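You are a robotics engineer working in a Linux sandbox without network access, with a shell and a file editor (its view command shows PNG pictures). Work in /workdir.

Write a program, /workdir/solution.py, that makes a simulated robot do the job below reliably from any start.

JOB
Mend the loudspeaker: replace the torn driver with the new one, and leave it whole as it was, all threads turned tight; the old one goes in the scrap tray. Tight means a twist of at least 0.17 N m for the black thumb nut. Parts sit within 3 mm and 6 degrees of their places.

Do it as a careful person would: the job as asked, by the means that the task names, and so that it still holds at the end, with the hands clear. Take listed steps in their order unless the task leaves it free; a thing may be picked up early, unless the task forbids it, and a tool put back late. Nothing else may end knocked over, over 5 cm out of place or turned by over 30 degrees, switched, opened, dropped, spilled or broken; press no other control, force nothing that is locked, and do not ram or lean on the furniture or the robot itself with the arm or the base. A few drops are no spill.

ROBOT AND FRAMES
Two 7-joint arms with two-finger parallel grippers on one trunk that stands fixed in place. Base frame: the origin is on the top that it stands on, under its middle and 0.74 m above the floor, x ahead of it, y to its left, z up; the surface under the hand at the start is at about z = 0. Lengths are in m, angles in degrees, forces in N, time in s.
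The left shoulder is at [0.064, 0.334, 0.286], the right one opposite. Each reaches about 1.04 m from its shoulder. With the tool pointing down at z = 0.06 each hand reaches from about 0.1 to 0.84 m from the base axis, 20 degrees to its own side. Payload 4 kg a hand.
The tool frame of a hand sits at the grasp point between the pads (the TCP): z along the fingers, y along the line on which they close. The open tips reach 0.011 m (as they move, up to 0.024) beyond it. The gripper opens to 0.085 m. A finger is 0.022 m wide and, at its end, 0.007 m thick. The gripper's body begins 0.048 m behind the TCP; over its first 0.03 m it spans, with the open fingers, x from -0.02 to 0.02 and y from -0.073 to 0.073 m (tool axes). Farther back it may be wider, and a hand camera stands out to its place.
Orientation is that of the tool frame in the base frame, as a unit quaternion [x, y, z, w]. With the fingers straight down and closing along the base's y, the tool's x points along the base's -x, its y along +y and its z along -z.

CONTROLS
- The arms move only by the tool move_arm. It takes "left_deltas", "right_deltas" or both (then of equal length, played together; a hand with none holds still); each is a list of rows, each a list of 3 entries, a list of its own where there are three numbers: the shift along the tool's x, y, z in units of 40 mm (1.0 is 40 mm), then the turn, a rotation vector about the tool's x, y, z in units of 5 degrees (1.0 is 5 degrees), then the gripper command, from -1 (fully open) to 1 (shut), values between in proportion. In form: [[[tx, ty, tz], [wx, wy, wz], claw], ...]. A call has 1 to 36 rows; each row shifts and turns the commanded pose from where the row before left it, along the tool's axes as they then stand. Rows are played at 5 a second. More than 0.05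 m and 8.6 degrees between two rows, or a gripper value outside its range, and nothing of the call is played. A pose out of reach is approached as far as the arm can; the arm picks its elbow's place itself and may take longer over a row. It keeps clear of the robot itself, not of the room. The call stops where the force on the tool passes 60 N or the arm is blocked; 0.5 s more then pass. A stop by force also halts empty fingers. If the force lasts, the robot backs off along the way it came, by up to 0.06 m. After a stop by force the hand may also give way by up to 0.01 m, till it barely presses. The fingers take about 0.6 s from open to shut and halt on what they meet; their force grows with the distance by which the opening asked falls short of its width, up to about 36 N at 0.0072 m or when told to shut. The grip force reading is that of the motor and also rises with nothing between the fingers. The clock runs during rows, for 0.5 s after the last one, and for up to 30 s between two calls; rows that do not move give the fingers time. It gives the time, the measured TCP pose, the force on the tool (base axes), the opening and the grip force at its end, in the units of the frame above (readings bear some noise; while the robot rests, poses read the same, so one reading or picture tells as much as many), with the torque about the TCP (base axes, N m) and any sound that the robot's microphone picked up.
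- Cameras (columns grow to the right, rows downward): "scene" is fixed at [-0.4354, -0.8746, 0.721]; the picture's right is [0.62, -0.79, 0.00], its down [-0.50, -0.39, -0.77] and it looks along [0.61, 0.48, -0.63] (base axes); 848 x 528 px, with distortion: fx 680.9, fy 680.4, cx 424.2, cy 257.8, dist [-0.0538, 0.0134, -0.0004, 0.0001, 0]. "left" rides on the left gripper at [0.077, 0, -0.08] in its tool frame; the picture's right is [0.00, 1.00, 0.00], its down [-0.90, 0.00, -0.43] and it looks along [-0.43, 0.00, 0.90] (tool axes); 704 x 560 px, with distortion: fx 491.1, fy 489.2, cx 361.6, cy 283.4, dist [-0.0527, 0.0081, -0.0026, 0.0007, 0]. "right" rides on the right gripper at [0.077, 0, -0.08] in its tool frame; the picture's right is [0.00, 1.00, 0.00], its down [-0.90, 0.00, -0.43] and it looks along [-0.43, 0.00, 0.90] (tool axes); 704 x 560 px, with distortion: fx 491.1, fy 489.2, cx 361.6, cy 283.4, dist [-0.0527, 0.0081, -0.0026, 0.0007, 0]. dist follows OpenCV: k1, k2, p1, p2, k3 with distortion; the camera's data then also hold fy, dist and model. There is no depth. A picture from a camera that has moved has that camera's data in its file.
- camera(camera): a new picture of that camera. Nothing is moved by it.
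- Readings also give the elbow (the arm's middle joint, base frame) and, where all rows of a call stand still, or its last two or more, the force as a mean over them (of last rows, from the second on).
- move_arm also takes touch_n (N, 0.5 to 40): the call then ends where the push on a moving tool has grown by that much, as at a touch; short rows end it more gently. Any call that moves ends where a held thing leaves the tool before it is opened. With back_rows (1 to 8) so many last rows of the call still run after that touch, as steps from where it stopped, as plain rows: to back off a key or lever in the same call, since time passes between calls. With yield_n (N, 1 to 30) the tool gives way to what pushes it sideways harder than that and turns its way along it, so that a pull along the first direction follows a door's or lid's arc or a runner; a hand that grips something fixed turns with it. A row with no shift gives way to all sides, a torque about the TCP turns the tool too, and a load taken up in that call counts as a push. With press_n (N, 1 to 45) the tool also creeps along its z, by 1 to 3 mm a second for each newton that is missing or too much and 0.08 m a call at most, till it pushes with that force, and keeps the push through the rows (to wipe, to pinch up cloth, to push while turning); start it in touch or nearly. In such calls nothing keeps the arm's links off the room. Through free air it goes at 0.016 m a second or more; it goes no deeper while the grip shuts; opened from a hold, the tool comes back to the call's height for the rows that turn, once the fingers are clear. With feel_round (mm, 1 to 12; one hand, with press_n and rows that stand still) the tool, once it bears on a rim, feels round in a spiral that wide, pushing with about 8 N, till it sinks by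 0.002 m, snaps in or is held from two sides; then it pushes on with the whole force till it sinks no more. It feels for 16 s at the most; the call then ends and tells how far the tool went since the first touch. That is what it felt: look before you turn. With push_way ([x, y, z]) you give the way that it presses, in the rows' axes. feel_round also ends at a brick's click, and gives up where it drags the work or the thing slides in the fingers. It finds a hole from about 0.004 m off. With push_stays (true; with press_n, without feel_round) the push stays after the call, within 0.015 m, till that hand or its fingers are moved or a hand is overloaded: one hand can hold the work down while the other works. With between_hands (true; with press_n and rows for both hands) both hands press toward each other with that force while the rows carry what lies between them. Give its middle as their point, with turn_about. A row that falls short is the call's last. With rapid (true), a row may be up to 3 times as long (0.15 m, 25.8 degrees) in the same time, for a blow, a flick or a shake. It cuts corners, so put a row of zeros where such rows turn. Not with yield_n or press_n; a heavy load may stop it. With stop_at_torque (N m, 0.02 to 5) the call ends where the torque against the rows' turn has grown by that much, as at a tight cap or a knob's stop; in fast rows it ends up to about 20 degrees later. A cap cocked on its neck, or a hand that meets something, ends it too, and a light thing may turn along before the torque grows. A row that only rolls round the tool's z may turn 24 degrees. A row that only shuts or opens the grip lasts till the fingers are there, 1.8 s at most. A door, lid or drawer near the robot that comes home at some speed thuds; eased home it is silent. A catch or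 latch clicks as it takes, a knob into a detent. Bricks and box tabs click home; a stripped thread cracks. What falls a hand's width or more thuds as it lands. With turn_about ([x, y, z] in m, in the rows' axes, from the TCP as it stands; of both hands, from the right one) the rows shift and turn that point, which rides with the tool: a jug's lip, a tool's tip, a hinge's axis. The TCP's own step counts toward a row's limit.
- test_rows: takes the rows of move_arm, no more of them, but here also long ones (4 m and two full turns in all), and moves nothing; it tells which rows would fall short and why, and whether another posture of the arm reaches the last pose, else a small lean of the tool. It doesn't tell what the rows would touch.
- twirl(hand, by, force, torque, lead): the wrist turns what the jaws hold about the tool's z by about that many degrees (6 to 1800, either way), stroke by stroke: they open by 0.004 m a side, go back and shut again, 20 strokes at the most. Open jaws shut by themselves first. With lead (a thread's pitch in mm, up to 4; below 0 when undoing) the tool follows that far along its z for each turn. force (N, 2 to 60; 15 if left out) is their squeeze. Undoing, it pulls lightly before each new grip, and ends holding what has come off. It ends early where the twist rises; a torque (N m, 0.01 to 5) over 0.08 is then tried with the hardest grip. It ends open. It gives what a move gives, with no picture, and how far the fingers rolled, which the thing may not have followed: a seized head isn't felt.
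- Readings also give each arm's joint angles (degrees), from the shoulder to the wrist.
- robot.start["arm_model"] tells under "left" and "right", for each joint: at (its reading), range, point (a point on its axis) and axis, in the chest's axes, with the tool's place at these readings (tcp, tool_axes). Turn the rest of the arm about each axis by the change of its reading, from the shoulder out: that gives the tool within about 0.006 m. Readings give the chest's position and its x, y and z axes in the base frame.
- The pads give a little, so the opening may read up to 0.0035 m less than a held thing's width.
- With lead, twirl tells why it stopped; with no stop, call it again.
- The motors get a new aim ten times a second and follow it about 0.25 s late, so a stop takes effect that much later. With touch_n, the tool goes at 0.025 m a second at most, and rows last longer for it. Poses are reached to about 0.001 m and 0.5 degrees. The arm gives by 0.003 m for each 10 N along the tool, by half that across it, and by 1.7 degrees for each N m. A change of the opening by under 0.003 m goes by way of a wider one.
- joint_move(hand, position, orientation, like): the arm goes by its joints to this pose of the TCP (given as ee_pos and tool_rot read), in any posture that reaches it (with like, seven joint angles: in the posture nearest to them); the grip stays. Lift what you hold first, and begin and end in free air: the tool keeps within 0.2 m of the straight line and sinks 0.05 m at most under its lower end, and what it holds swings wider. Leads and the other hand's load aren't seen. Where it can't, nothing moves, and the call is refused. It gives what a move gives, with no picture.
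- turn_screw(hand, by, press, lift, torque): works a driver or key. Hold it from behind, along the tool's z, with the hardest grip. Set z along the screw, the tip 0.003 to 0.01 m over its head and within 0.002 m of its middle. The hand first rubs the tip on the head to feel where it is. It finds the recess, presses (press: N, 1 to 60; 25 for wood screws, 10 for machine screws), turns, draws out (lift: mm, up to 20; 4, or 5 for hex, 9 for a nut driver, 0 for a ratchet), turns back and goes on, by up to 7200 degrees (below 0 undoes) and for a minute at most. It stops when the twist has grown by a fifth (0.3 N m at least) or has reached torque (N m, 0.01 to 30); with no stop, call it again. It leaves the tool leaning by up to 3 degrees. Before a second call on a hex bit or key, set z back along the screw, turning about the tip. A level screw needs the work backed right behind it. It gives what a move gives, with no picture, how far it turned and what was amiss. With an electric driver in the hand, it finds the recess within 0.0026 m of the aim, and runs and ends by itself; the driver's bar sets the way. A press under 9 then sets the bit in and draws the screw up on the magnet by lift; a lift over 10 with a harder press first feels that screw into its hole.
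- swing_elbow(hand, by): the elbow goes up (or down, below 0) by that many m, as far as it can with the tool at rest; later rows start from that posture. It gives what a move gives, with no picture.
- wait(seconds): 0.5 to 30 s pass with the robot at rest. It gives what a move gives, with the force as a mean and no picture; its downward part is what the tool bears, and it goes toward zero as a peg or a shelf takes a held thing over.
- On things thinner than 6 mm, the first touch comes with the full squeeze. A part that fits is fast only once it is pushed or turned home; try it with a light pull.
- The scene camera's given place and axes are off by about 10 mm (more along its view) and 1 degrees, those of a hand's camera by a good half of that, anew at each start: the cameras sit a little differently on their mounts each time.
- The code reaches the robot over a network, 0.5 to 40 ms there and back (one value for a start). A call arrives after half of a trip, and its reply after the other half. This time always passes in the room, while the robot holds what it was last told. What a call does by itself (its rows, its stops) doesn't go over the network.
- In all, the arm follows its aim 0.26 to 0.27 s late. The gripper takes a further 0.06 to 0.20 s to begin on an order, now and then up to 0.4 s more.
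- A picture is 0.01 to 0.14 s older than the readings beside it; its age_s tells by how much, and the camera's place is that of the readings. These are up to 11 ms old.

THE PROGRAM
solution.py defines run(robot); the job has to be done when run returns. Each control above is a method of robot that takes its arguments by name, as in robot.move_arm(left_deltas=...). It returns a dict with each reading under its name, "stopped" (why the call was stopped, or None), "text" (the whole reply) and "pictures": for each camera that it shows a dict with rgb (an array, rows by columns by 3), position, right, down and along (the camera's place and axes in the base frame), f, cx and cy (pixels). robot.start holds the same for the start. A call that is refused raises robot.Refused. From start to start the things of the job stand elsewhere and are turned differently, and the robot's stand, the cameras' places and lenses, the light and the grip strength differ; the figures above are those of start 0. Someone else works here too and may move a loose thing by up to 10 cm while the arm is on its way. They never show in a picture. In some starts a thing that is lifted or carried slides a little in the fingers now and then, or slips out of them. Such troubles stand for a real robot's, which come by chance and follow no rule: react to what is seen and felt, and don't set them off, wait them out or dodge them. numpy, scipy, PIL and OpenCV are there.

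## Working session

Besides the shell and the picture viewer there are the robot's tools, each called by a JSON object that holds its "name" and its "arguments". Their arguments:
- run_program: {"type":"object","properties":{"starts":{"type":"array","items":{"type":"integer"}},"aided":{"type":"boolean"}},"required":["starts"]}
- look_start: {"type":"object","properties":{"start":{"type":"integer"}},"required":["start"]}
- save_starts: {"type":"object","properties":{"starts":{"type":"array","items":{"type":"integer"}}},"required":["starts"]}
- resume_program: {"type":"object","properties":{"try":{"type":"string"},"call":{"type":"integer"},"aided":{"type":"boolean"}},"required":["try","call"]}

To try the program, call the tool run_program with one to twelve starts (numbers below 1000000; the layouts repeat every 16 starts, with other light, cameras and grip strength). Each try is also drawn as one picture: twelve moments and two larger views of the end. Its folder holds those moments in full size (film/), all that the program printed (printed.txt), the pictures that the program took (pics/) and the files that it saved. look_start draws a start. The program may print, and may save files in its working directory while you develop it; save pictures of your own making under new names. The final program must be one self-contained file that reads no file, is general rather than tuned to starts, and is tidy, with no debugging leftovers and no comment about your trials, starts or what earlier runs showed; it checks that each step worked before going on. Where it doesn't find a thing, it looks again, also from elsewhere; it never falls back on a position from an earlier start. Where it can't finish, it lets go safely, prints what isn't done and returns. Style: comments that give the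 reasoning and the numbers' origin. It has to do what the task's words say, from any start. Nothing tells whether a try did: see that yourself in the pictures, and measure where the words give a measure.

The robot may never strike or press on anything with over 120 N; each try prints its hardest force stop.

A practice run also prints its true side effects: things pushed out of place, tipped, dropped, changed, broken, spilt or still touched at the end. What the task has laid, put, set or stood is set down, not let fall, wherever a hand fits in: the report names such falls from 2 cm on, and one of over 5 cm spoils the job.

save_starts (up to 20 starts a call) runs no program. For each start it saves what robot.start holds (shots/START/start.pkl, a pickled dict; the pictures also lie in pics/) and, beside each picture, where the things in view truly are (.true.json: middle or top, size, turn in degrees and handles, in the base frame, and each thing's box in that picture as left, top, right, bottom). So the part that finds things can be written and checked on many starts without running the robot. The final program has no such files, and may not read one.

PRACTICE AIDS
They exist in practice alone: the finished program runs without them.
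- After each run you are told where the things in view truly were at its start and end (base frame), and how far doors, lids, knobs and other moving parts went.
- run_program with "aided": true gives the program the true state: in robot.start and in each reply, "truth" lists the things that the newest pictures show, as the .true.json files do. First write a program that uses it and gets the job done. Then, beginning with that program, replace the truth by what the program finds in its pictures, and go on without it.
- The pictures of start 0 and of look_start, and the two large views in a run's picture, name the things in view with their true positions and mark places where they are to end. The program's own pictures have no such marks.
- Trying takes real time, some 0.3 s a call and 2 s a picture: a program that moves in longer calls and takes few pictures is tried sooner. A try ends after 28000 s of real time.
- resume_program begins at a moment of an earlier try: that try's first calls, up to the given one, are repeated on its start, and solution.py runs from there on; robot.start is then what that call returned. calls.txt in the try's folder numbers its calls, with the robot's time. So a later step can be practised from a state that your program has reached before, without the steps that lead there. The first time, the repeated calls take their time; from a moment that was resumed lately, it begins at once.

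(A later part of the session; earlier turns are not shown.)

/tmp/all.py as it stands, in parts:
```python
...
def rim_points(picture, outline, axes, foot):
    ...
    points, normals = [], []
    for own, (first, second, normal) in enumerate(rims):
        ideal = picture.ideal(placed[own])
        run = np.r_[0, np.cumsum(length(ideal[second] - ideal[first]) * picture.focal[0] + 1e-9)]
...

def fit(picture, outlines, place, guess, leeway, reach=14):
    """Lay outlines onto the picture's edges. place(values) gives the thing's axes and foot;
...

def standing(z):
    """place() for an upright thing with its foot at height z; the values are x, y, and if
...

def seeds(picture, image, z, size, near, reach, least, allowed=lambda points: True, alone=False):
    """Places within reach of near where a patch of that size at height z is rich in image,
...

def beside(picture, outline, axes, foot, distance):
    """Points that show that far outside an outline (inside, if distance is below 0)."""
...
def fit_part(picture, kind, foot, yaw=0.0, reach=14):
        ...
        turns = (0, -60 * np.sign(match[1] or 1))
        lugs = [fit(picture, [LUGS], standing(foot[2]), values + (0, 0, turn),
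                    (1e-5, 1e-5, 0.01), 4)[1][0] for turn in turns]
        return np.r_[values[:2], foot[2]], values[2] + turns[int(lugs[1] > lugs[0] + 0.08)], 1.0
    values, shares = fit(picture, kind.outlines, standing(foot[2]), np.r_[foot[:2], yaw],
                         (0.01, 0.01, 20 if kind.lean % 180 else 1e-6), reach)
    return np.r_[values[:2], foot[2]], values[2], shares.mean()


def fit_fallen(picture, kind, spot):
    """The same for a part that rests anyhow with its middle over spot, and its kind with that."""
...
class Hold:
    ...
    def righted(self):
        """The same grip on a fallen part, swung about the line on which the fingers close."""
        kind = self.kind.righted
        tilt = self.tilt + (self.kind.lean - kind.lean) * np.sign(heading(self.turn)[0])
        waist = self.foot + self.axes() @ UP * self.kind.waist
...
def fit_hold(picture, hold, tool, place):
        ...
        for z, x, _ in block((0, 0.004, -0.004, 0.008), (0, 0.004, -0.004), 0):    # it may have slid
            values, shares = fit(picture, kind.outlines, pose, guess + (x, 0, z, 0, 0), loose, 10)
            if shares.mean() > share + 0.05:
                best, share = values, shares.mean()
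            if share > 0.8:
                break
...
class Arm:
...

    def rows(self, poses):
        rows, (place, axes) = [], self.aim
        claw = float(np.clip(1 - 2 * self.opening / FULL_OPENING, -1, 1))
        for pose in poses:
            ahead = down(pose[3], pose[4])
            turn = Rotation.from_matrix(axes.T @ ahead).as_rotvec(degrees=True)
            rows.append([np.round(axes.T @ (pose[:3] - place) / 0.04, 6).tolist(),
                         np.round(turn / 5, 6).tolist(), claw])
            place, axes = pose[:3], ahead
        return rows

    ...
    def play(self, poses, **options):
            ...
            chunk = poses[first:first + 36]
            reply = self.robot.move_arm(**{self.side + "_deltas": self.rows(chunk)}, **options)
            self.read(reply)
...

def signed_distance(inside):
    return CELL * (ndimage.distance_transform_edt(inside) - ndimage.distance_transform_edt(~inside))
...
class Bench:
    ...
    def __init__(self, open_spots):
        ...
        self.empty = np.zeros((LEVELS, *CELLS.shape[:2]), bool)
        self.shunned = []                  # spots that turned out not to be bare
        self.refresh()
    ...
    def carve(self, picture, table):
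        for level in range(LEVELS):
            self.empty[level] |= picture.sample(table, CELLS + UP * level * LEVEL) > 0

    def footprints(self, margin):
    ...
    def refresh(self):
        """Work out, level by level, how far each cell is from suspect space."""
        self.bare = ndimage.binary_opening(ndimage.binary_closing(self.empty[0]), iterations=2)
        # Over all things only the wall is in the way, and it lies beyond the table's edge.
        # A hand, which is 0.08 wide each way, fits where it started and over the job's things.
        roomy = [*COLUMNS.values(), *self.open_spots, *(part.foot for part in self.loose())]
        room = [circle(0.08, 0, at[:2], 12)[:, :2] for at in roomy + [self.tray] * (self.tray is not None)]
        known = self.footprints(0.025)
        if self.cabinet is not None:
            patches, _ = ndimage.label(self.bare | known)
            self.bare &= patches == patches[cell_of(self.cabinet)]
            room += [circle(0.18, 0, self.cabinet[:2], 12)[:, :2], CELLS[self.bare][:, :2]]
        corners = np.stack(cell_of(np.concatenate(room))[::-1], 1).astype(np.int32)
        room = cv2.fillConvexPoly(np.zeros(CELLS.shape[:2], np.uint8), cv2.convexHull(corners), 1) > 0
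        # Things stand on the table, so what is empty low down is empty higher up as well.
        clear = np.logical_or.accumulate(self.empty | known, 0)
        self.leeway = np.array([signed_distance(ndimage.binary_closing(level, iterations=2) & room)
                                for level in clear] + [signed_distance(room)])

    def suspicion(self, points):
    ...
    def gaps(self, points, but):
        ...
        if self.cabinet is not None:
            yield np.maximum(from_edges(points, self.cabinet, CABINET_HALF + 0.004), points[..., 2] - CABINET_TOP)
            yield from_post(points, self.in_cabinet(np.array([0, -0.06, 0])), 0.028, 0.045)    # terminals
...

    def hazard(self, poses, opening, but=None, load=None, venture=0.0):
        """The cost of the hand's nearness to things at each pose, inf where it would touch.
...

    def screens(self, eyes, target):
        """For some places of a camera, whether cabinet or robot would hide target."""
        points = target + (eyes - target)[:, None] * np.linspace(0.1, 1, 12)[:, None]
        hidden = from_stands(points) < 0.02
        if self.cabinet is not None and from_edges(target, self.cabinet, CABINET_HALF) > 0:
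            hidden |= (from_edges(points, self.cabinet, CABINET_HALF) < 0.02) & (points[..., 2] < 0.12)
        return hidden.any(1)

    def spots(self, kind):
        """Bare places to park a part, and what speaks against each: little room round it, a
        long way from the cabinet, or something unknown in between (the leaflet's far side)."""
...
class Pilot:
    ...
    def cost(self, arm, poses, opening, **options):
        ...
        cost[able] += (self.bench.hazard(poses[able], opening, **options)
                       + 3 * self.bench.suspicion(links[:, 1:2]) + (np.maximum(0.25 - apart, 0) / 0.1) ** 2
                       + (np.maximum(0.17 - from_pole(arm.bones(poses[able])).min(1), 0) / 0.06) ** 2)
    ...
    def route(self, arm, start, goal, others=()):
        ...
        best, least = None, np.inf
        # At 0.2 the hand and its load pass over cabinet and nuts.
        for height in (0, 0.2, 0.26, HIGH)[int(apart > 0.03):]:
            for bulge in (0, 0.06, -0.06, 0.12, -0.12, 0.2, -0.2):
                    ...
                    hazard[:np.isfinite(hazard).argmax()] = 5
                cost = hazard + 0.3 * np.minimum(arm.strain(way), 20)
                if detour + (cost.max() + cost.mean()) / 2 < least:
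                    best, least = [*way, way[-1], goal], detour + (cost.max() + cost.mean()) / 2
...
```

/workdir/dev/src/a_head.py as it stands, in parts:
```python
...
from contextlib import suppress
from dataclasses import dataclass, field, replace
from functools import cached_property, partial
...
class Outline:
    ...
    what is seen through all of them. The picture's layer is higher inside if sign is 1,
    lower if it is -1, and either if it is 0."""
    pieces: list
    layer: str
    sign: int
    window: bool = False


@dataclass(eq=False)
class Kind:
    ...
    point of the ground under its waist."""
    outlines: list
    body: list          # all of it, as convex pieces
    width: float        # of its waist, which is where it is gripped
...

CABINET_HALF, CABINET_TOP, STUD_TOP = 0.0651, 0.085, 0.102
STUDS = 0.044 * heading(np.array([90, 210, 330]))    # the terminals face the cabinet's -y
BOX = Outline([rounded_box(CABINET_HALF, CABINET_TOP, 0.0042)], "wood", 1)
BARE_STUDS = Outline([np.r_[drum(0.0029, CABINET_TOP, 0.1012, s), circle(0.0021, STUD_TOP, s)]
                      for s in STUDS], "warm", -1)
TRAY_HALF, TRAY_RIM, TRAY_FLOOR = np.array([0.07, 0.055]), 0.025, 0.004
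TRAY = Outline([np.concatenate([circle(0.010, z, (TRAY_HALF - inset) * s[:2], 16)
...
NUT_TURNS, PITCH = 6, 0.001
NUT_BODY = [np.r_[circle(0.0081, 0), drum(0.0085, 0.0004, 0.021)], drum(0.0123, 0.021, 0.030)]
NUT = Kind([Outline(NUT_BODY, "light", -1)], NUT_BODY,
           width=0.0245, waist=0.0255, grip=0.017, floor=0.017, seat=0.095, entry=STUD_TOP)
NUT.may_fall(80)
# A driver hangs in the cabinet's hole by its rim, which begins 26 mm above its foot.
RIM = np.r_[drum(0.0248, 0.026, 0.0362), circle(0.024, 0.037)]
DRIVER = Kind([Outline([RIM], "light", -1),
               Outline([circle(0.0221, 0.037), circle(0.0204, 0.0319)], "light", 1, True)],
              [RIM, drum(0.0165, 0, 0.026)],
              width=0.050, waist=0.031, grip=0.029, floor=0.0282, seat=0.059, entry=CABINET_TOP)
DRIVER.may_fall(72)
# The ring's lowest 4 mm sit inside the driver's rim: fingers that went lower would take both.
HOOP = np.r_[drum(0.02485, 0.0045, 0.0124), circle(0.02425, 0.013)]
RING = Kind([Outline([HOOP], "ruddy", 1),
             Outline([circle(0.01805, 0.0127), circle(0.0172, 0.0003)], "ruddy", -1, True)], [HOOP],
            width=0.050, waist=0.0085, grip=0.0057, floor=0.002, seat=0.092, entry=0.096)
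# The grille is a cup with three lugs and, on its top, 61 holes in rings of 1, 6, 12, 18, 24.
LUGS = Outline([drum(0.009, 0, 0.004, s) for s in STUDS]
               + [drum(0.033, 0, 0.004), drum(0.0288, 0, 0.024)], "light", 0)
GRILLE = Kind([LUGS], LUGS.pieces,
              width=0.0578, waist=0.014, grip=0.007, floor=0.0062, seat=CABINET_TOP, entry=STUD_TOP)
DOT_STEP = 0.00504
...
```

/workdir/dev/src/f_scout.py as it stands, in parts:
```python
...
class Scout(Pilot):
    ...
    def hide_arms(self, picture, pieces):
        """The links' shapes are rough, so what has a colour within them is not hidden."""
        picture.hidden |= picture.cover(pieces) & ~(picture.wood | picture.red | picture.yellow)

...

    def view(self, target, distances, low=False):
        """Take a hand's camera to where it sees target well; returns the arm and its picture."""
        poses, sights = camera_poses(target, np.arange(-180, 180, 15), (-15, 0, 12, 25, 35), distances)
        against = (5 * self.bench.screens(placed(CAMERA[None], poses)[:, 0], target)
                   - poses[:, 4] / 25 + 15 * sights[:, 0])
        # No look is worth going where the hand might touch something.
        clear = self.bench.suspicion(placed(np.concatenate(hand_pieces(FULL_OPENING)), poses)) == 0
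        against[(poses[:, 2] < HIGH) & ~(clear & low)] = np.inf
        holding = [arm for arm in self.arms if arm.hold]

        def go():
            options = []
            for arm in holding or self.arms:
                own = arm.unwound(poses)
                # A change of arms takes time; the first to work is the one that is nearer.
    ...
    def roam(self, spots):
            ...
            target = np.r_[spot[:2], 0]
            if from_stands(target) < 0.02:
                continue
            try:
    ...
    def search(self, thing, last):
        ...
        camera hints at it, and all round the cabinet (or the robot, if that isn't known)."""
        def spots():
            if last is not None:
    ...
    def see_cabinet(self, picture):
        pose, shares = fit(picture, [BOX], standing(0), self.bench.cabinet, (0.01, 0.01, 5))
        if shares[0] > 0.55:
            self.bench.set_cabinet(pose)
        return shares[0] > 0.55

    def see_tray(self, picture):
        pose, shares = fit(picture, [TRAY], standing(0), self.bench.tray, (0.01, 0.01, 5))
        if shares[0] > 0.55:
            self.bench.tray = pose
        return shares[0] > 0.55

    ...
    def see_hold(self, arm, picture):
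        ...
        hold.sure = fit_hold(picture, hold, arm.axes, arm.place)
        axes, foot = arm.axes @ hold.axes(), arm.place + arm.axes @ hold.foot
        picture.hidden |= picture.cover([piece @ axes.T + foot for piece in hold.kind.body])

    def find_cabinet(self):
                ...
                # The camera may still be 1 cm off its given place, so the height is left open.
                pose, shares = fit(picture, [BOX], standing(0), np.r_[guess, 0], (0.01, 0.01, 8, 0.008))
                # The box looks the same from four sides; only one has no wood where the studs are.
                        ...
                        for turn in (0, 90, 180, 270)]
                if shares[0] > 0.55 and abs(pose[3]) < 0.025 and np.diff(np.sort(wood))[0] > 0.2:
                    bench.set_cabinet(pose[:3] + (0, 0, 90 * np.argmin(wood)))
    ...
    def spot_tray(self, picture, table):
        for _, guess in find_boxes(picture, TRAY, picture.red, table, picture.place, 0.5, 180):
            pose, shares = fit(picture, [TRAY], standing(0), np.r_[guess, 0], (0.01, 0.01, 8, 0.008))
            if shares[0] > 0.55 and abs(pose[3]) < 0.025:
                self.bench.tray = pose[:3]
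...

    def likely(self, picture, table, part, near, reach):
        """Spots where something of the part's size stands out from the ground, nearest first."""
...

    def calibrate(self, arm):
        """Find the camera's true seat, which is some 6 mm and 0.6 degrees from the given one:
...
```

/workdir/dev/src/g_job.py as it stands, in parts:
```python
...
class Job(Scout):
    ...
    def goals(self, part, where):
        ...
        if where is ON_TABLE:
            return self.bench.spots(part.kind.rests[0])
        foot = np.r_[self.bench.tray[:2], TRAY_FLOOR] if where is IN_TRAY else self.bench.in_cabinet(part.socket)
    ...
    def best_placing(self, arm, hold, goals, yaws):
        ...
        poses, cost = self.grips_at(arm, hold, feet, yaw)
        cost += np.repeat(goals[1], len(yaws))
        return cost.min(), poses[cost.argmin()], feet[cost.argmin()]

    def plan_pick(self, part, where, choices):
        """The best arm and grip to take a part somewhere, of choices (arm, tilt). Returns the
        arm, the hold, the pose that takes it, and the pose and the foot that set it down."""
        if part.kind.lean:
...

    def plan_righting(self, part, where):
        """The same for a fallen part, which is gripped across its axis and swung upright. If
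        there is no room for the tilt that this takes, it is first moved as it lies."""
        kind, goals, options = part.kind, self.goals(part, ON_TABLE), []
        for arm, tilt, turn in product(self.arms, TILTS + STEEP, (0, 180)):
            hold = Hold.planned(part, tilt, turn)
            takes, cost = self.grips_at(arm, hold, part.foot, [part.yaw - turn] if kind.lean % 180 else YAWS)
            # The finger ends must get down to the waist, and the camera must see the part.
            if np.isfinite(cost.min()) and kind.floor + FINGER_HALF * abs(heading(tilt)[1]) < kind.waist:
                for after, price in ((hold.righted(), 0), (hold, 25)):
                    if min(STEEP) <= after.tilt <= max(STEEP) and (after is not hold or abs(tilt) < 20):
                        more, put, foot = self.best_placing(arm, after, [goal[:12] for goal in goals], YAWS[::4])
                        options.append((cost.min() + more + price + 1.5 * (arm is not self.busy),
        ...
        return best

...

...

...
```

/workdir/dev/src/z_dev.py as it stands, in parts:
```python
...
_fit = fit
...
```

View /tmp/m.png

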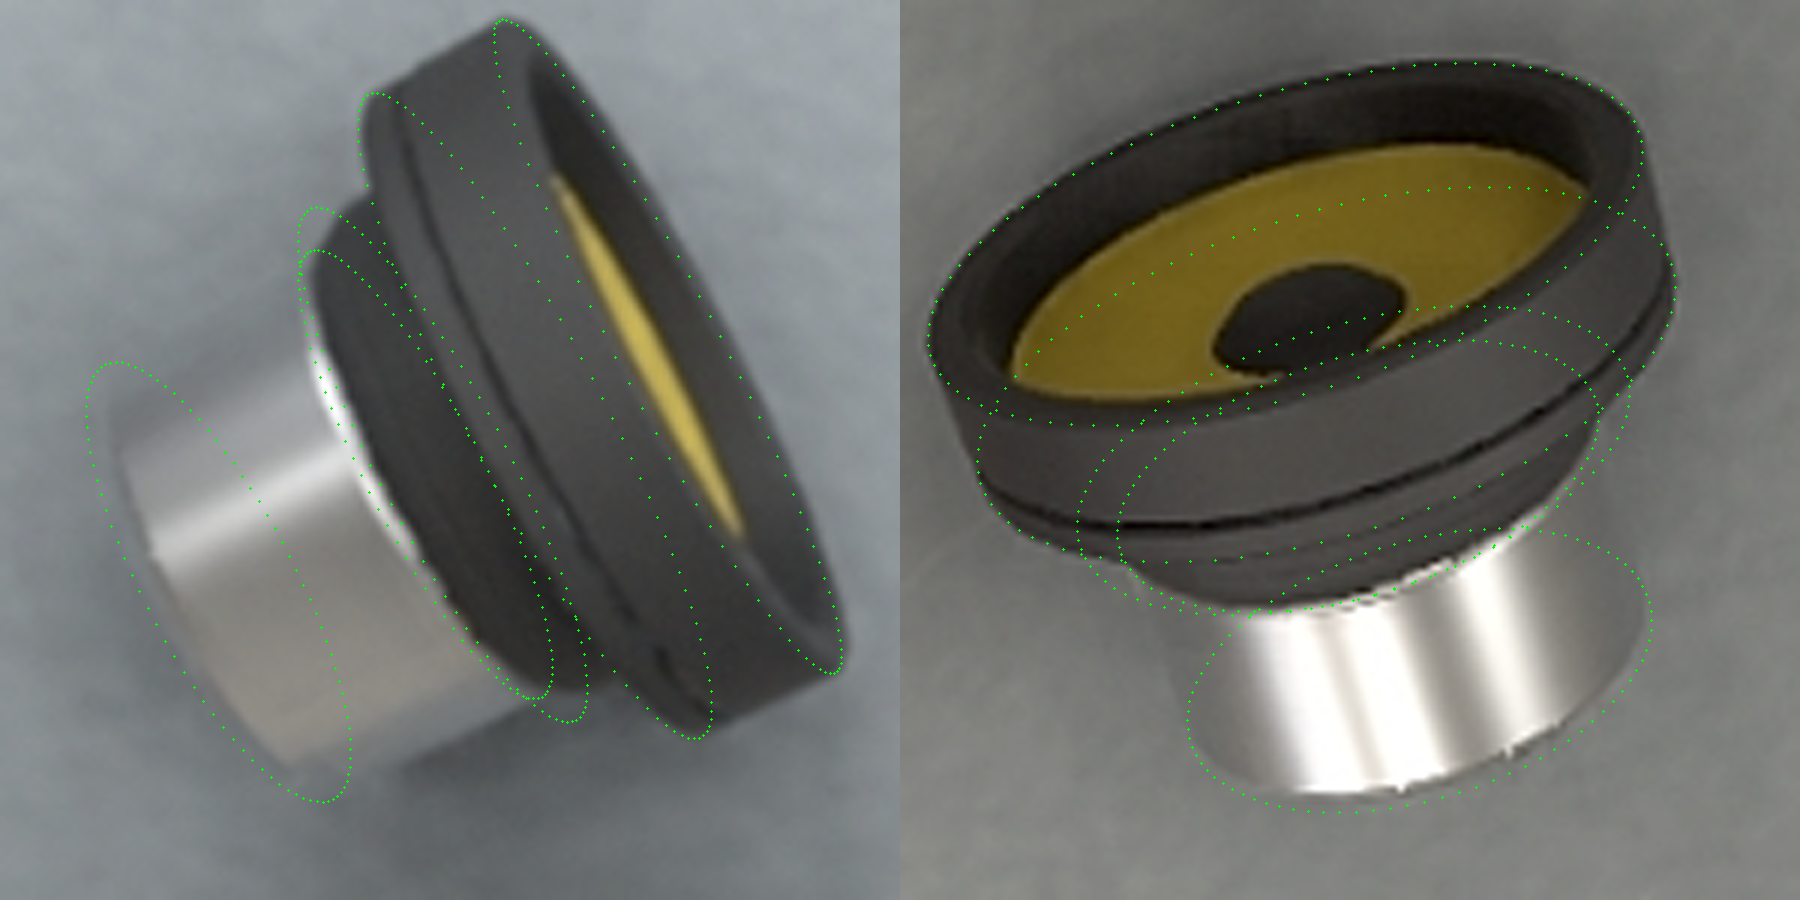

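```bash
cd /workdir && cp -r dev/src dev/src_018 && python3 - <<'E'
exec(open('dev/sub.py').read())
import re
# ---- things
sub('''from dataclasses import dataclass, field, replace''','''from dataclasses import dataclass, replace''')
sub('''    lower if it is -1, and either if it is 0."""
    pieces: list
    layer: str
    sign: int
    window: bool = False
''','''    lower if it is -1, and either if it is 0."""
    pieces: list
    layer: str
    sign: int
    window: bool = False
    faint: int = 0    # so many of the first pieces hide the others' edge, but show none
''')
s=open('dev/src/a_head.py').read()
a=s.index('    outlines: list\n    body: list'); b=s.index('CABINET_HALF, CABINET_TOP')
s=s[:a]+'''    outlines: list      # what it shows from above
    body: Outline       # all of it, as it shows from any side
    width: float        # of its waist, which is where it is gripped
    waist: float        # height of the waist's middle
    grip: float         # how high above its foot the finger ends grip it
    floor: float        # how low a tilted finger's corner may come there
    seat: float         # height of its foot in the loudspeaker
    entry: float        # height of its foot where it first could catch on the way in
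    lean: float = 0.0   # of its axis towards x, if it has fallen over
    upright: object = None

    def __post_init__(self):
        points = np.concatenate(self.body.pieces)
        self.radius, self.height = length(points[:, :2]).max(), points[:, 2].max()
        self.upright = self.upright or self

    def leaning(self, lean):
        """The same part with some lean; within 10 degrees it stands on its foot or its head."""
        kind, lean = self.upright, 180 if lean > 170 else lean
        if lean < 10:
            return kind
        axes = Rotation.from_euler("y", lean, degrees=True).as_matrix()
        pieces = [(piece - UP * kind.waist) @ axes.T for piece in kind.body.pieces]
        waist = -np.concatenate(pieces)[:, 2].min()
        body = replace(kind.body, pieces=[piece + UP * waist for piece in pieces])
        return replace(kind, outlines=[body], body=body, waist=waist,
                       grip=max(waist - 0.005, 0.003), floor=0.002, lean=lean)

    def righted(self):
        """What one swing of a hand makes of it. No hand swings a part round that stands on its
        head, but let go at a lean of 115 it comes to lie on its side."""
        return self.leaning(0 if self.lean < 95 else max(self.lean - 65, 80))

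    def placed(self, axes, foot):
        return [piece @ axes.T + foot for piece in self.body.pieces]


'''+s[b:]
open('dev/src/a_head.py','w').write(s)
sub('''BARE_STUDS = Outline([np.r_[drum(0.0029, CABINET_TOP, 0.1012, s), circle(0.0021, STUD_TOP, s)]
                      for s in STUDS], "warm", -1)
''','''TERMINALS = block((-0.03, 0.03), (-0.065, -0.085), (0.005, 0.045))
''')
sub('''NUT_BODY = [np.r_[circle(0.0081, 0), drum(0.0085, 0.0004, 0.021)], drum(0.0123, 0.021, 0.030)]
NUT = Kind([Outline(NUT_BODY, "light", -1)], NUT_BODY,
           width=0.0245, waist=0.0255, grip=0.017, floor=0.017, seat=0.095, entry=STUD_TOP)
NUT.may_fall(80)
''','''KNOB = Outline([np.r_[circle(0.0081, 0), drum(0.0085, 0.0004, 0.021)], drum(0.0123, 0.021, 0.030)], "light", -1)
NUT = Kind([KNOB], KNOB, width=0.0245, waist=0.0255, grip=0.017, floor=0.017, seat=0.095, entry=STUD_TOP)
''')
sub('''              [RIM, drum(0.0165, 0, 0.026)],
''','''              Outline([MAGNET, np.r_[circle(0.0175, 0.017), circle(0.0205, 0.026)], RIM], "light", -1, faint=1),
''')
sub('''DRIVER.may_fall(72)
''','')
sub('''DRIVER = Kind([Outline([RIM]''','''MAGNET = drum(0.0168, 0, 0.017)    # it mirrors the table
DRIVER = Kind([Outline([RIM]''')
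sub('''0.0003)], "ruddy", -1, True)], [HOOP],
''','''0.0003)], "ruddy", -1, True)],
            Outline([drum(0.0217, 0, 0.0045), HOOP], "ruddy", 1),
''')
sub('''GRILLE = Kind([LUGS], LUGS.pieces,
              width''','''GRILLE = Kind([LUGS], LUGS, width''')
# ---- vision
sub('''    for own, (first, second, normal) in enumerate(rims):
''','''    for own, (first, second, normal) in list(enumerate(rims))[outline.faint:]:
''')
s=open('dev/src/b_vision.py').read()
a=s.index('def fit(picture, outlines'); b=s.index('def standing(z)')
s=s[:a]+'''def fit(pictures, outlines, place, guess, leeway, reach=14):
    """Lay outlines onto the edges of some pictures. place(values) gives the thing's axes and
    foot; the values stay within about leeway of guess. Returns them and the share of an
    outline's visible points that lie on an edge (0 if hardly any are visible), as a mean."""
    guess, leeway = np.array(guess, float), np.array(leeway, float)
    scaled, units = np.zeros(len(guess)), np.eye(len(guess))

    def measure(span):
        (axes, foot), *nudged = (place(guess + (scaled + nudge) * leeway) for nudge in (0, *(0.01 * units)))
        for picture, outline in product(pictures, outlines):
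            points, normals = rim_points(picture, outline, axes, foot)
            visible = picture.shows(points @ axes.T + foot)
            points, normals = points[visible], normals[visible]
            pixels = picture.pixel(points @ axes.T + foot)
            slope = [((picture.pixel(points @ a.T + f) - pixels) * normals).sum(1) / 0.01 for a, f in nudged]
            yield np.transpose(slope), edge_offsets(picture, outline, pixels, normals, span)

    for span in (reach, reach, reach / 2, 4, 3):
        slope, offsets = map(np.concatenate, zip(*measure(span)))
        slope, offsets = slope[~np.isnan(offsets)], offsets[~np.isnan(offsets)]
        step = np.zeros(len(guess))
        for scale in np.geomspace(span, span / 4, 5):    # points far off the rest fade out
            weight = 1 / (1 + ((offsets - slope @ step) / scale) ** 2) ** 2
            step = np.linalg.solve((slope.T * weight) @ slope + units, (slope.T * weight) @ offsets - scaled)
        scaled = scaled + step
    shares = [np.mean(np.abs(offsets) < 1.5) if len(offsets) > 5 else 0.0 for _, offsets in measure(3)]
    return guess + scaled * leeway, np.mean(shares)


'''+s[b:]
a=s.index('def seeds('); b=s.index('def beside(')
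s=s[:a]+'''def peaks(grid, rich, size, least):
    """The places of a grid, size apart and the best first, at which rich is over least."""
    found = []
    while rich.max() > least and len(found) < 12:
        apart = length(grid - grid[rich.argmax()])
        found.append(grid[(apart < 0.7 * size) & (rich > 0.9 * rich.max())].mean(0))
        rich = rich * (apart >= size)
    return found


def seeds(picture, image, z, size, near, reach, least, allowed=lambda points: True):
    """Places within reach of near where a patch of that size at height z is rich in image."""
    line = np.arange(-reach - size, reach + size, size / 6)
    grid = block(near[0] + line, near[1] + line, z)
    rich = ndimage.uniform_filter(picture.sample(image, grid).reshape(len(line), -1), 5).ravel()
    rich *= (length(grid[:, :2] - near[:2]) < reach) * allowed(grid)
    return [spot[:2] for spot in peaks(grid, rich, size, least)]


'''+s[b:]
a=s.index('def fit_fallen(')
s=s[:a]+'''def sightings(pictures, images, size, spot):
    """Points near spot, at any height up to the nuts' tops, where pictures from different
    sides agree that a thing of that size is rich in their images."""
    line = np.arange(-0.045, 0.046, 0.003)
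    grid = block(spot[0] + line, spot[1] + line, np.arange(0.006, 0.14, 0.004))
    votes = []
    for picture, image in zip(pictures, images):
        pixels = int(0.9 * size * picture.focal[0] / length(picture.place - spot))
        votes.append(picture.sample(cv2.blur(image.astype(np.float32), (pixels, pixels)), grid, 0.2))
    return peaks(grid, np.mean(votes, 0), size, 0.25)[:2]


def tumbling(start, middle):
    """place() for a round part whose axis is near the z of the rotation start. The values are
    the place of the point of that axis at height middle, and a rotation vector."""
    def place(values):
        axes = (start * Rotation.from_rotvec(values[3:], degrees=True)).as_matrix()
        return axes, values[:3] - axes @ UP * middle
    return place


def fit_fallen(pictures, kind, point):
    """The ways in which a part may rest about some point, each as its foot, its yaw, how well
    it fits, and its kind."""
    if kind is GRILLE:    # the spacing of its holes tells how high it lies; it is too flat to lean much
        for picture in pictures:
            match = match_dots(picture, np.eye(3), point - UP * kind.waist, 0.05)
            if match is not None:
                guess = np.r_[point + np.r_[match[0], 0], 0, 0, match[1]]
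                values = fit_dots(picture, tumbling(Rotation.identity(), kind.waist), guess,
                                  np.array([0.03, 0.03, 0.03, 5, 5, 10]), *match[2:])
                yield *fit_part(picture, kind, values[:3] - UP * kind.waist, values[5]), kind
        return
    middle = np.concatenate(kind.body.pieces[kind.body.faint:])[:, 2].mean()
    for angles in [(0, 0), (0, 180), *product(range(0, 360, 45), (45, 90, 135))]:
        place = tumbling(Rotation.from_euler("ZY", angles, degrees=True), middle)
        values, share = fit(pictures, [kind.body], place, np.r_[point, 0, 0, 0], (0.01, 0.01, 0.01, 25, 25, 1e-6))
        axes, foot = place(values)
        rest = kind.leaning(np.degrees(np.arccos(np.clip(axes[2, 2], -1, 1))))
        yield foot + axes[:, 2] * kind.waist - UP * rest.waist, bearing(axes[:, 2]), share, rest


'''
open('dev/src/b_vision.py','w').write(s)
sub('''lugs = [fit(picture, [LUGS], standing(foot[2]), values + (0, 0, turn),
                    (1e-5, 1e-5, 0.01), 4)[1][0] for turn in turns]''','''lugs = [fit([picture], [LUGS], standing(foot[2]), values + (0, 0, turn), (1e-5, 1e-5, 0.01), 4)[1]
                for turn in turns]''')
sub('''    values, shares = fit(picture, kind.outlines, standing(foot[2]), np.r_[foot[:2], yaw],
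                         (0.01, 0.01, 20 if kind.lean % 180 else 1e-6), reach)
    return np.r_[values[:2], foot[2]], values[2], shares.mean()''','''    values, share = fit([picture], kind.outlines, standing(foot[2]), np.r_[foot[:2], yaw],
                        (0.01, 0.01, 20 if kind.lean % 180 else 1e-6), reach)
    return np.r_[values[:2], foot[2]], values[2], share''')
# ---- arm
sub('''        kind = self.kind.righted
''','''        kind = self.kind.righted()
''')
sub('''            values, shares = fit(picture, kind.outlines, pose, guess + (x, 0, z, 0, 0), loose, 10)
            if shares.mean() > share + 0.05:
                best, share = values, shares.mean()
''','''            values, fits = fit([picture], kind.outlines, pose, guess + (x, 0, z, 0, 0), loose, 10)
            if fits > share + 0.05:
                best, share = values, fits
''')
sub('''    def rows(self, poses):
        rows,''','''    def rows(self, poses, most=np.inf):
        """What a row would have to turn by more than most is left to the rows after it."""
        rows,''')
sub('''            ahead = down(pose[3], pose[4])
            turn = Rotation.from_matrix(axes.T @ ahead).as_rotvec(degrees=True)
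''','''            turn = Rotation.from_matrix(axes.T @ down(pose[3], pose[4])).as_rotvec(degrees=True)
            turn /= max(length(turn) / most, 1)
''')
sub('''            place, axes = pose[:3], ahead
''','''            place, axes = pose[:3], axes @ Rotation.from_rotvec(turn, degrees=True).as_matrix()
''')
sub('''self.rows(chunk)}''','''self.rows(chunk, 8.55)}''')
# ---- bench
sub('''        self.shunned = []                  # spots''','''        self.covered = np.ones(CELLS.shape[:2], bool)    # as the steepest look at a cell had it
        self.steepest = np.zeros(CELLS.shape[:2])
        self.shunned = []                  # spots''')
sub('''        for level in range(LEVELS):
            self.empty[level] |= picture.sample(table, CELLS + UP * level * LEVEL) > 0
''','''        """The leaflet is a leaning sheet. A slanting look finds table under it, so the steepest
        one decides; and edge-on it is a mere line, so the table's rim counts only low down."""
        steep = picture.shows(CELLS) * picture.place[2] / length(CELLS - picture.place)
        self.covered = np.where(steep > self.steepest, picture.sample(table, CELLS) == 0, self.covered)
        self.steepest = np.maximum(steep, self.steepest)
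        inner = cv2.erode(table.astype(np.uint8), np.ones((15, 15), np.uint8))
        for level in range(LEVELS):
            self.empty[level] |= picture.sample(inner if level else table, CELLS + UP * level * LEVEL) > 0
''')
sub('''        self.bare = ndimage.binary_opening(ndimage.binary_closing(self.empty[0]), iterations=2)
''','''        known = self.footprints(0.025)
        # What covers a patch 0.1 wide is none of the parts, nor its shadow.
        covered = (self.covered | ndimage.binary_closing(self.covered)) & ~known
        self.large = covered & (signed_distance(signed_distance(covered) > 0.05) > -0.08)
        self.bare = ndimage.binary_opening(ndimage.binary_closing(self.empty[0]) & ~self.large, iterations=2)
''')
sub('''        # A hand, which is 0.08 wide each way, fits where it started and over the job's things.
        roomy = [*COLUMNS.values(), *self.open_spots, *(part.foot for part in self.loose())]
        room = [circle(0.08, 0, at[:2], 12)[:, :2] for at in roomy + [self.tray] * (self.tray is not None)]
        known = self.footprints(0.025)
''','''        # A hand, which is 0.08 wide each way, fits where it started and over the job's things,
        # and an arm is mounted with room for its shoulder to turn.
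        roomy = [*self.open_spots, *(part.foot for part in self.loose()), *[self.tray] * (self.tray is not None)]
        room = [circle(radius, 0, at[:2], 12)[:, :2]
                for radius, places in ((0.08, roomy), (0.13, COLUMNS.values())) for at in places]
''')
sub('''        # Things stand on the table, so what is empty low down is empty higher up as well.
        clear = np.logical_or.accumulate(self.empty | known, 0)
        self.leeway = np.array([signed_distance(ndimage.binary_closing(level, iterations=2) & room)
                                for level in clear] + [signed_distance(room)])
''','''        # Small things don't overhang, so what is empty low down is empty higher up as well.
        clear = ndimage.binary_closing(np.logical_or.accumulate(self.empty | known, 0), np.ones((1, 3, 3)), 2)
        clear[:, self.large] = False
        clear[1:] |= self.empty[1:]
        self.leeway = np.array([signed_distance(level & room) for level in [*clear, room]])
''')
sub('''    def hazard(self, poses''','''    def walled(self, links):
        """The cost of elbow and wrist being near where the wall may be. They are 0.07 and 0.05
        in radius, and the elbow drifts by up to 0.07."""
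        leeway = self.leeway[(LEVELS, *cell_of(links[:, 1:3]))]
        return ((np.maximum((0.14, 0.08) - leeway, 0) / 0.025) ** 2).sum(1)

    def hazard(self, poses''')
s=open('dev/src/d_bench.py').read()
a=s.index('    def screens('); b=s.index('    def spots(')
s=s[:a]+'''    def screens(self, eyes, target):
        """For some places of a camera: 0 if cabinet and robot leave target in the clear, and
        up to 1 as they come near to hiding it."""
        points = target + (eyes - target)[:, None] * np.linspace(0.05, 1, 20)[:, None]
        gaps = from_stands(points)
        if self.cabinet is not None and from_edges(target, self.cabinet, CABINET_HALF) > 0:
            gaps = np.minimum(gaps, np.maximum(from_edges(points, self.cabinet, CABINET_HALF), points[..., 2] - 0.1))
        return np.clip(1 - gaps.min(1) / 0.03, 0, 1)

'''+s[b:]
open('dev/src/d_bench.py','w').write(s)
sub('''CABINET_HALF + 0.004), points[..., 2] - CABINET_TOP)''','''CABINET_HALF + 0.002), points[..., 2] - CABINET_TOP)''')
sub('''def signed_distance(inside):''','''STANDS = [drum(0.05, 0, 0.07), block((-0.125, 0.065), (-0.035, 0.035), (0.07, 0.12)),
          np.r_[circle(0.028, 0.08), circle(0.028, 0.88, (-0.214, 0))]]    # as pictures show them


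def signed_distance(inside):''')
# ---- pilot
sub('''                       + 3 * self.bench.suspicion(links[:, 1:2]) + (np''','''                       + self.bench.walled(links) + (np''')
sub('''                cost = hazard + 0.3 * np.minimum(arm.strain(way), 20)
''','''                cost = hazard + 0.3 * np.minimum(arm.strain(way), 20) + self.bench.walled(arm.links(way))
''')
sub('''        # At 0.2 the hand and its load pass over cabinet and nuts.
        for height in (0, 0.2, 0.26, HIGH)[int(apart > 0.03):]:''','''        # At 0.2 the hand passes over cabinet and nuts. A load is carried as low as it can be.
        for height in (0, *[max(start[2], goal[2])] * bool(arm.hold), 0.2, 0.26, HIGH)[int(apart > 0.03):]:''')
# ---- scout
sub('''        picture.hidden |= picture.cover(pieces) & ~(''','''        picture.hidden |= picture.cover(pieces + STANDS) & ~(''')
sub('''    def view(self, target, distances, low=False):
        """Take a hand's camera to where it sees target well; returns the arm and its picture."""
        poses, sights = camera_poses(target, np.arange(-180, 180, 15), (-15, 0, 12, 25, 35), distances)
        against = (5 * self.bench.screens(placed(CAMERA[None], poses)[:, 0], target)
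                   - poses[:, 4] / 25 + 15 * sights[:, 0])
        # No look is worth going where the hand might touch something.
        clear = self.bench.suspicion(placed(np.concatenate(hand_pieces(FULL_OPENING)), poses)) == 0
        against[(poses[:, 2] < HIGH) & ~(clear & low)] = np.inf
        holding = [arm for arm in self.arms if arm.hold]

        def go():
            options = []
            for arm in holding or self.arms:
''','''    def view(self, target, distances, close=False, unlike=()):
        """Take a hand's camera to where it sees target well, and from another side than some
        earlier pictures; returns the arm and its picture."""
        poses, sights = camera_poses(target, np.arange(-180, 180, 15), (-15, 0, 12, 25, 35), distances)
        eyes = placed(CAMERA[None], poses)[:, 0]
        against = 8 * self.bench.screens(eyes, target) - poses[:, 4] / 25 + 15 * sights[:, 0]
        for picture in unlike:    # lines of sight 35 degrees apart give a good depth
            apart = length((eyes - target) / sights[:, :1] - (picture.place - target) / length(picture.place - target))
            against += 10 * np.maximum(1 - apart / 0.6, 0)
        # No look is worth going where the hand might touch something. A lost part may stand
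        # on the grille, 0.14 high.
        clear = self.bench.suspicion(placed(np.concatenate(hand_pieces(FULL_OPENING)), poses)) == 0
        against[poses[:, 2] < np.where(clear & close, 0.18, HIGH)] = np.inf
        arms = [arm for arm in self.arms if arm.hold] or [arm for arm in self.arms if arm.mount.any() or not close]

        def go():
            options = []
            for arm in arms:
''')
sub('''            if from_stands(target) < 0.02:
                continue''','''            cell = cell_of(target)
            if from_stands(target) < 0.02 or (self.bench.steepest[cell] > 0.8 and self.bench.leeway[0][cell] < -0.08):
                continue''')
sub('''        pose, shares = fit(picture, [BOX], standing(0), self.bench.cabinet, (0.01, 0.01, 5))
        if shares[0] > 0.55:
            self.bench.set_cabinet(pose)
        return shares[0] > 0.55''','''        pose, share = fit([picture], [BOX], standing(0), self.bench.cabinet, (0.01, 0.01, 5))
        if share > 0.55:
            self.bench.set_cabinet(pose)
        return share > 0.55''')
sub('''        pose, shares = fit(picture, [TRAY], standing(0), self.bench.tray, (0.01, 0.01, 5))
        if shares[0] > 0.55:
            self.bench.tray = pose
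        return shares[0] > 0.55''','''        pose, share = fit([picture], [TRAY], standing(0), self.bench.tray, (0.01, 0.01, 5))
        if share > 0.55:
            self.bench.tray = pose
        return share > 0.55''')
sub('''        axes, foot = arm.axes @ hold.axes(), arm.place + arm.axes @ hold.foot
        picture.hidden |= picture.cover([piece @ axes.T + foot for piece in hold.kind.body])''','''        picture.hidden |= picture.cover(hold.kind.placed(arm.axes @ hold.axes(), arm.place + arm.axes @ hold.foot))''')
sub('''pose, shares = fit(picture, [BOX], standing(0), np.r_[guess, 0]''','''pose, share = fit([picture], [BOX], standing(0), np.r_[guess, 0]''')
sub('''if shares[0] > 0.55 and abs(pose[3]) < 0.025 and np''','''if share > 0.55 and abs(pose[3]) < 0.025 and np''')
sub('''            pose, shares = fit(picture, [TRAY], standing(0), np.r_[guess, 0], (0.01, 0.01, 8, 0.008))
            if shares[0] > 0.55 and''','''            pose, share = fit([picture], [TRAY], standing(0), np.r_[guess, 0], (0.01, 0.01, 8, 0.008))
            if share > 0.55 and''')
s=open('dev/src/f_scout.py').read()
a=s.index('    def likely('); b=s.index('    def calibrate(')
s=s[:a]+'''    def traces(self, picture, table, part):
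        """The pixels that may be a lost part's. What else looks like it is hidden."""
        bench, kind, grey = self.bench, part.kind.upright, picture.layers["grey"]
        alike = [TERMINALS @ spin(bench.cabinet[2]).T + bench.in_cabinet(np.zeros(3))]
        for other in bench.parts:
            if other.foot is not None and (other.kind is NUT or not other.mounted):
                alike += other.kind.placed(spin(other.yaw), other.foot)
        if kind is RING:
            alike.append(TRAY.pieces[0] @ spin(bench.tray[2]).T + np.r_[bench.tray[:2], 0])
        picture.hidden |= picture.cover(alike)
        traces = picture.red if kind is RING else ~(table | picture.wood | picture.red)
        if kind in (NUT, DRIVER) and table.any():    # lit from above, black is as light as the table
            traces = traces & (grey < 1.15 * np.median(grey[table])) | picture.yellow
        return traces & (picture.hidden == 0)

    def likely(self, picture, table, part, near, reach):
        """Spots where the part may be, the nearest first."""
        bench, kind = self.bench, part.kind.upright
        if part.handled:
            traces, inner = self.traces(picture, table, part), ndimage.binary_erosion(bench.large, iterations=2)

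            def allowed(z, points):
                return (np.abs(bench.ground(points) - z) < 0.01) & ~inner[cell_of(points)]
            spots = [np.r_[spot, z] for z in (0, CABINET_TOP) for spot in seeds(
                picture, traces, z + kind.height / 2, 1.1 * kind.width, near, reach, 0.3, partial(allowed, z))]
        else:
            spots = yellow_cones(picture, table, near, reach)
        return sorted(spots, key=lambda spot: length(spot[:2] - near[:2]))

    def examine(self, part, spot):
        """Look closely at a spot; True if the part is there. One that has been handled may rest
        anyhow and on anything, which takes pictures from three sides to tell."""
        bench, kind, pictures, traces = self.bench, part.kind.upright, [], []
        for _ in range(3 if part.handled else 1):
            arm, picture = self.view(spot + UP * 0.02, (0.2, 0.24, 0.28, 0.32, 0.36, 0.44, 0.5), True, pictures)
            table = picture.smooth if arm.tone is None else picture.table(arm.tone)
            pictures.append(picture)
            traces.append(self.traces(picture, table, part) if part.handled else None)

        def merit(rest):    # a driver's outline is nearly the same upside down, but not its height
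            return rest[2] - 0.1 * (abs(rest[0][2] - bench.ground(rest[0])) > 0.003) - (rest[0][2] < -0.004)
        if part.handled:
            rests = [rest for point in sightings(pictures, traces, kind.width, spot)
                     for rest in fit_fallen(pictures, kind, point)]
        else:
            rests = [(*fit_part(picture, kind, guess), kind)
                     for guess in [*yellow_cones(picture, table, spot, 0.025)[:1], spot]]
        best = max(rests, key=merit, default=None)
        if best is None or merit(best) < FITS:
            return False
        part.foot, part.yaw, _, part.kind = best
        if abs(part.foot[2] - bench.ground(part.foot)) < 0.003:
            part.foot[2] = bench.ground(part.foot)
        offset = part.foot - bench.in_cabinet(part.socket)
        part.mounted = part.kind is kind and length(offset[:2]) < 0.003 and offset[2] < 0.003
        bench.set_cabinet(bench.cabinet)
        return True

    def find_part(self, part, near):
        """Find a part that isn't where it was thought to be."""
        part.lose(near)
        tried = []
        for picture, table in self.search(part, near):
            self.bench.refresh()
            for spot in self.likely(picture, table, part, picture.place if near is None else near, 0.35)[:3]:
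                if all(length(spot - other) > 0.02 for other in tried):
                    tried.append(spot)
                    with suppress(NoWay):
                        if self.examine(part, spot):
                            return self.bench.refresh()
        raise Trouble(f"{part.name} is not to be seen")

'''+s[b:]
open('dev/src/f_scout.py','w').write(s)
# ---- job
sub('''self.bench.spots(part.kind.rests[0])''','''self.bench.spots(part.kind.upright)''')
sub('''        cost += np.repeat(goals[1], len(yaws))
''','''        cost += np.repeat(goals[1], len(yaws))
        if hold.kind.lean % 180 and not feet[:, 2].any():    # it is yet to be swung upright from there
            lying = replace(hold.part, kind=hold.kind)
            cost += np.min([self.grips_at(arm, Hold.planned(lying, tilt, turn), feet, yaw + hold.turn - turn)[1]
                            for tilt, turn in ((-30, 0), (36, 180))], 0)
''')
s=open('dev/src/g_job.py').read()
a=s.index('    def plan_righting('); b=s.index('    def plan_turning(')
s=s[:a]+'''    def plan_righting(self, part, where):
        """The same for a fallen part, which is gripped across its axis and swung upright. If there
        is little room for that, it is first moved as it lies; as such it also goes into the tray."""
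        kind, goals = part.kind, [goal[:12] for goal in self.goals(part, where)]
        best, least = None, np.inf
        for tilt, arm, turn in product(TILTS + STEEP, self.arms, (0, 180)):
            hold = Hold.planned(part, tilt, turn)
            takes, cost = self.grips_at(arm, hold, part.foot, [part.yaw - turn] if kind.lean % 180 else YAWS)
            cost += 1.5 * (arm is not self.busy)
            if kind.floor + FINGER_HALF * abs(heading(tilt)[1]) > kind.waist:    # the pads would miss the waist
                continue
            for after, price in ((hold.righted(), 0), (hold, 8 * (where is ON_TABLE))):
                if min(STEEP) <= after.tilt <= max(STEEP) and cost.min() + price < least:
                    more, put, foot = self.best_placing(arm, after, goals, YAWS[::4])
                    if cost.min() + price + more < least:
                        best, least = (arm, hold, takes[cost.argmin()], put, foot), cost.min() + price + more
        if best is None:
            raise NoWay(f"no grip gets hold of {part.name} as it lies")
        return best

'''+s[b:]
open('dev/src/g_job.py','w').write(s)
sub('''    def locate(self, part):
        """Find a part if it was lost, and stand it up if it has fallen over."""
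        for _ in range(6):
            if part.foot is None and not self.holder(part):
                self.find_part(part, part.last)
            if not part.kind.lean:
                return
''','''    def locate(self, part):
        """Find a part if it was lost, and stand it up if it has fallen over and is no scrap."""
        for _ in range(6):
            if part.foot is None and not self.holder(part):
                self.find_part(part, part.last)
            if not part.kind.lean or part is self.bench.torn:
                return
''')
sub('''            arm, hold, take, put, foot = self.plan_pick(part, where, choices)
''','''            if part.kind.lean and where is IN_PLACE:
                raise Trouble(f"{part.name} has fallen over")
            arm, hold, take, put, foot = self.plan_pick(part, where, choices)
''')
sub('''        seen = part.kind in part.kind.rests and self.see_part(picture, part)
        if not seen and not part.mounted:
            self.find_part(part, foot)
        if where is not ON_TABLE and not (seen and length(part.foot - foot) < (0.002 if part.mounted else 0.01)):
            raise Trouble(f"{part.name} is not seen {where}")
''','''        seen = not part.kind.lean and self.see_part(picture, part)    # one that leans may roll on
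        if where is IN_PLACE and not (seen and length(part.foot - foot) < 0.002):
            raise Trouble(f"{part.name} is not seen {where}")
        if not seen:
            self.find_part(part, foot)
        if where is IN_TRAY and self.bench.ground(part.foot) != TRAY_FLOOR:
            raise Trouble(f"{part.name} is not seen {where}")
''')
sub('''        self.locate(nut)
        arm, hold, low, high = self.grip_nut(nut) if''','''        self.locate(nut)
        nut.undone = min(nut.undone, NUT_TURNS * 360)
        arm, hold, low, high = self.grip_nut(nut) if''')
# ---- dev
sub('''r = _fit(*a, **k); ST['shares'] = np.round(r[1], 2); return r''','''r = _fit(*a, **k); ST['shares'] = '[%.2f]' % r[1]; return r''')
sub('''    r = _ff(*a); ST['fallen'] = '%.2f lean %d' % (r[2], r[3].lean); return r''','''    r = list(_ff(*a)); b = sorted(r, key=lambda x: -x[2])
    log('   fallen', mm(a[2]), ['%.2f l%d z%.0f' % (x[2], x[3].lean, x[0][2] * 1000) for x in b[:1] + [x for x in b if abs(x[3].lean - b[0][3].lean) > 20][:1]]); return r''')
sub('''f"{r} {mm(spot)} best {ST.get('fallen')}"''','''f"{r} {mm(spot)}"''')
sub('''for n in ('cabinet', 'tray', 'shunned', 'open_spots')}''','''for n in ('cabinet', 'tray', 'shunned', 'open_spots', 'covered', 'steepest')}''')
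sub('''_drive = Pilot.drive''','''spy(Bench, 'carve', lambda s, r, *a: '')
_drive = Pilot.drive''')
E
cat dev/src/[a-y]_*.py > /tmp/all.py; python3 -m py_compile /tmp/all.py; grep -n "rests\b\|shares\|\.body\b" dev/src/[a-y]*.py | cut -c1-140
```

```text
dev/src/a_head.py:121:        points = np.concatenate(self.body.pieces)
dev/src/a_head.py:131:        pieces = [(piece - UP * kind.waist) @ axes.T for piece in kind.body.pieces]
dev/src/a_head.py:133:        body = replace(kind.body, pieces=[piece + UP * waist for piece in pieces])
dev/src/a_head.py:143:        return [piece @ axes.T + foot for piece in self.body.pieces]
dev/src/a_head.py:155:# The nut's seat is where it rests on the start of its thread; six turns of 1 mm take it home.
dev/src/b_vision.py:211:    shares = [np.mean(np.abs(offsets) < 1.5) if len(offsets) > 5 else 0.0 for _, offsets in measure(3)]
dev/src/b_vision.py:212:    return guess + scaled * leeway, np.mean(shares)
dev/src/b_vision.py:365:    middle = np.concatenate(kind.body.pieces[kind.body.faint:])[:, 2].mean()
dev/src/b_vision.py:368:        values, share = fit(pictures, [kind.body], place, np.r_[point, 0, 0, 0], (0.01, 0.01, 0.01, 25, 25, 1e-6))
dev/src/c_arm.py:58:    rests as its kind does, and its yaw less the tool's."""
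dev/src/f_scout.py:206:            rests = [rest for point in sightings(pictures, traces, kind.width, spot)
dev/src/f_scout.py:209:            rests = [(*fit_part(picture, kind, guess), kind)
dev/src/f_scout.py:211:        best = max(rests, key=merit, default=None)
dev/src/g_job.py:253:        """Carry the held part to its goal and lower it till it rests there; returns its foot."""
```

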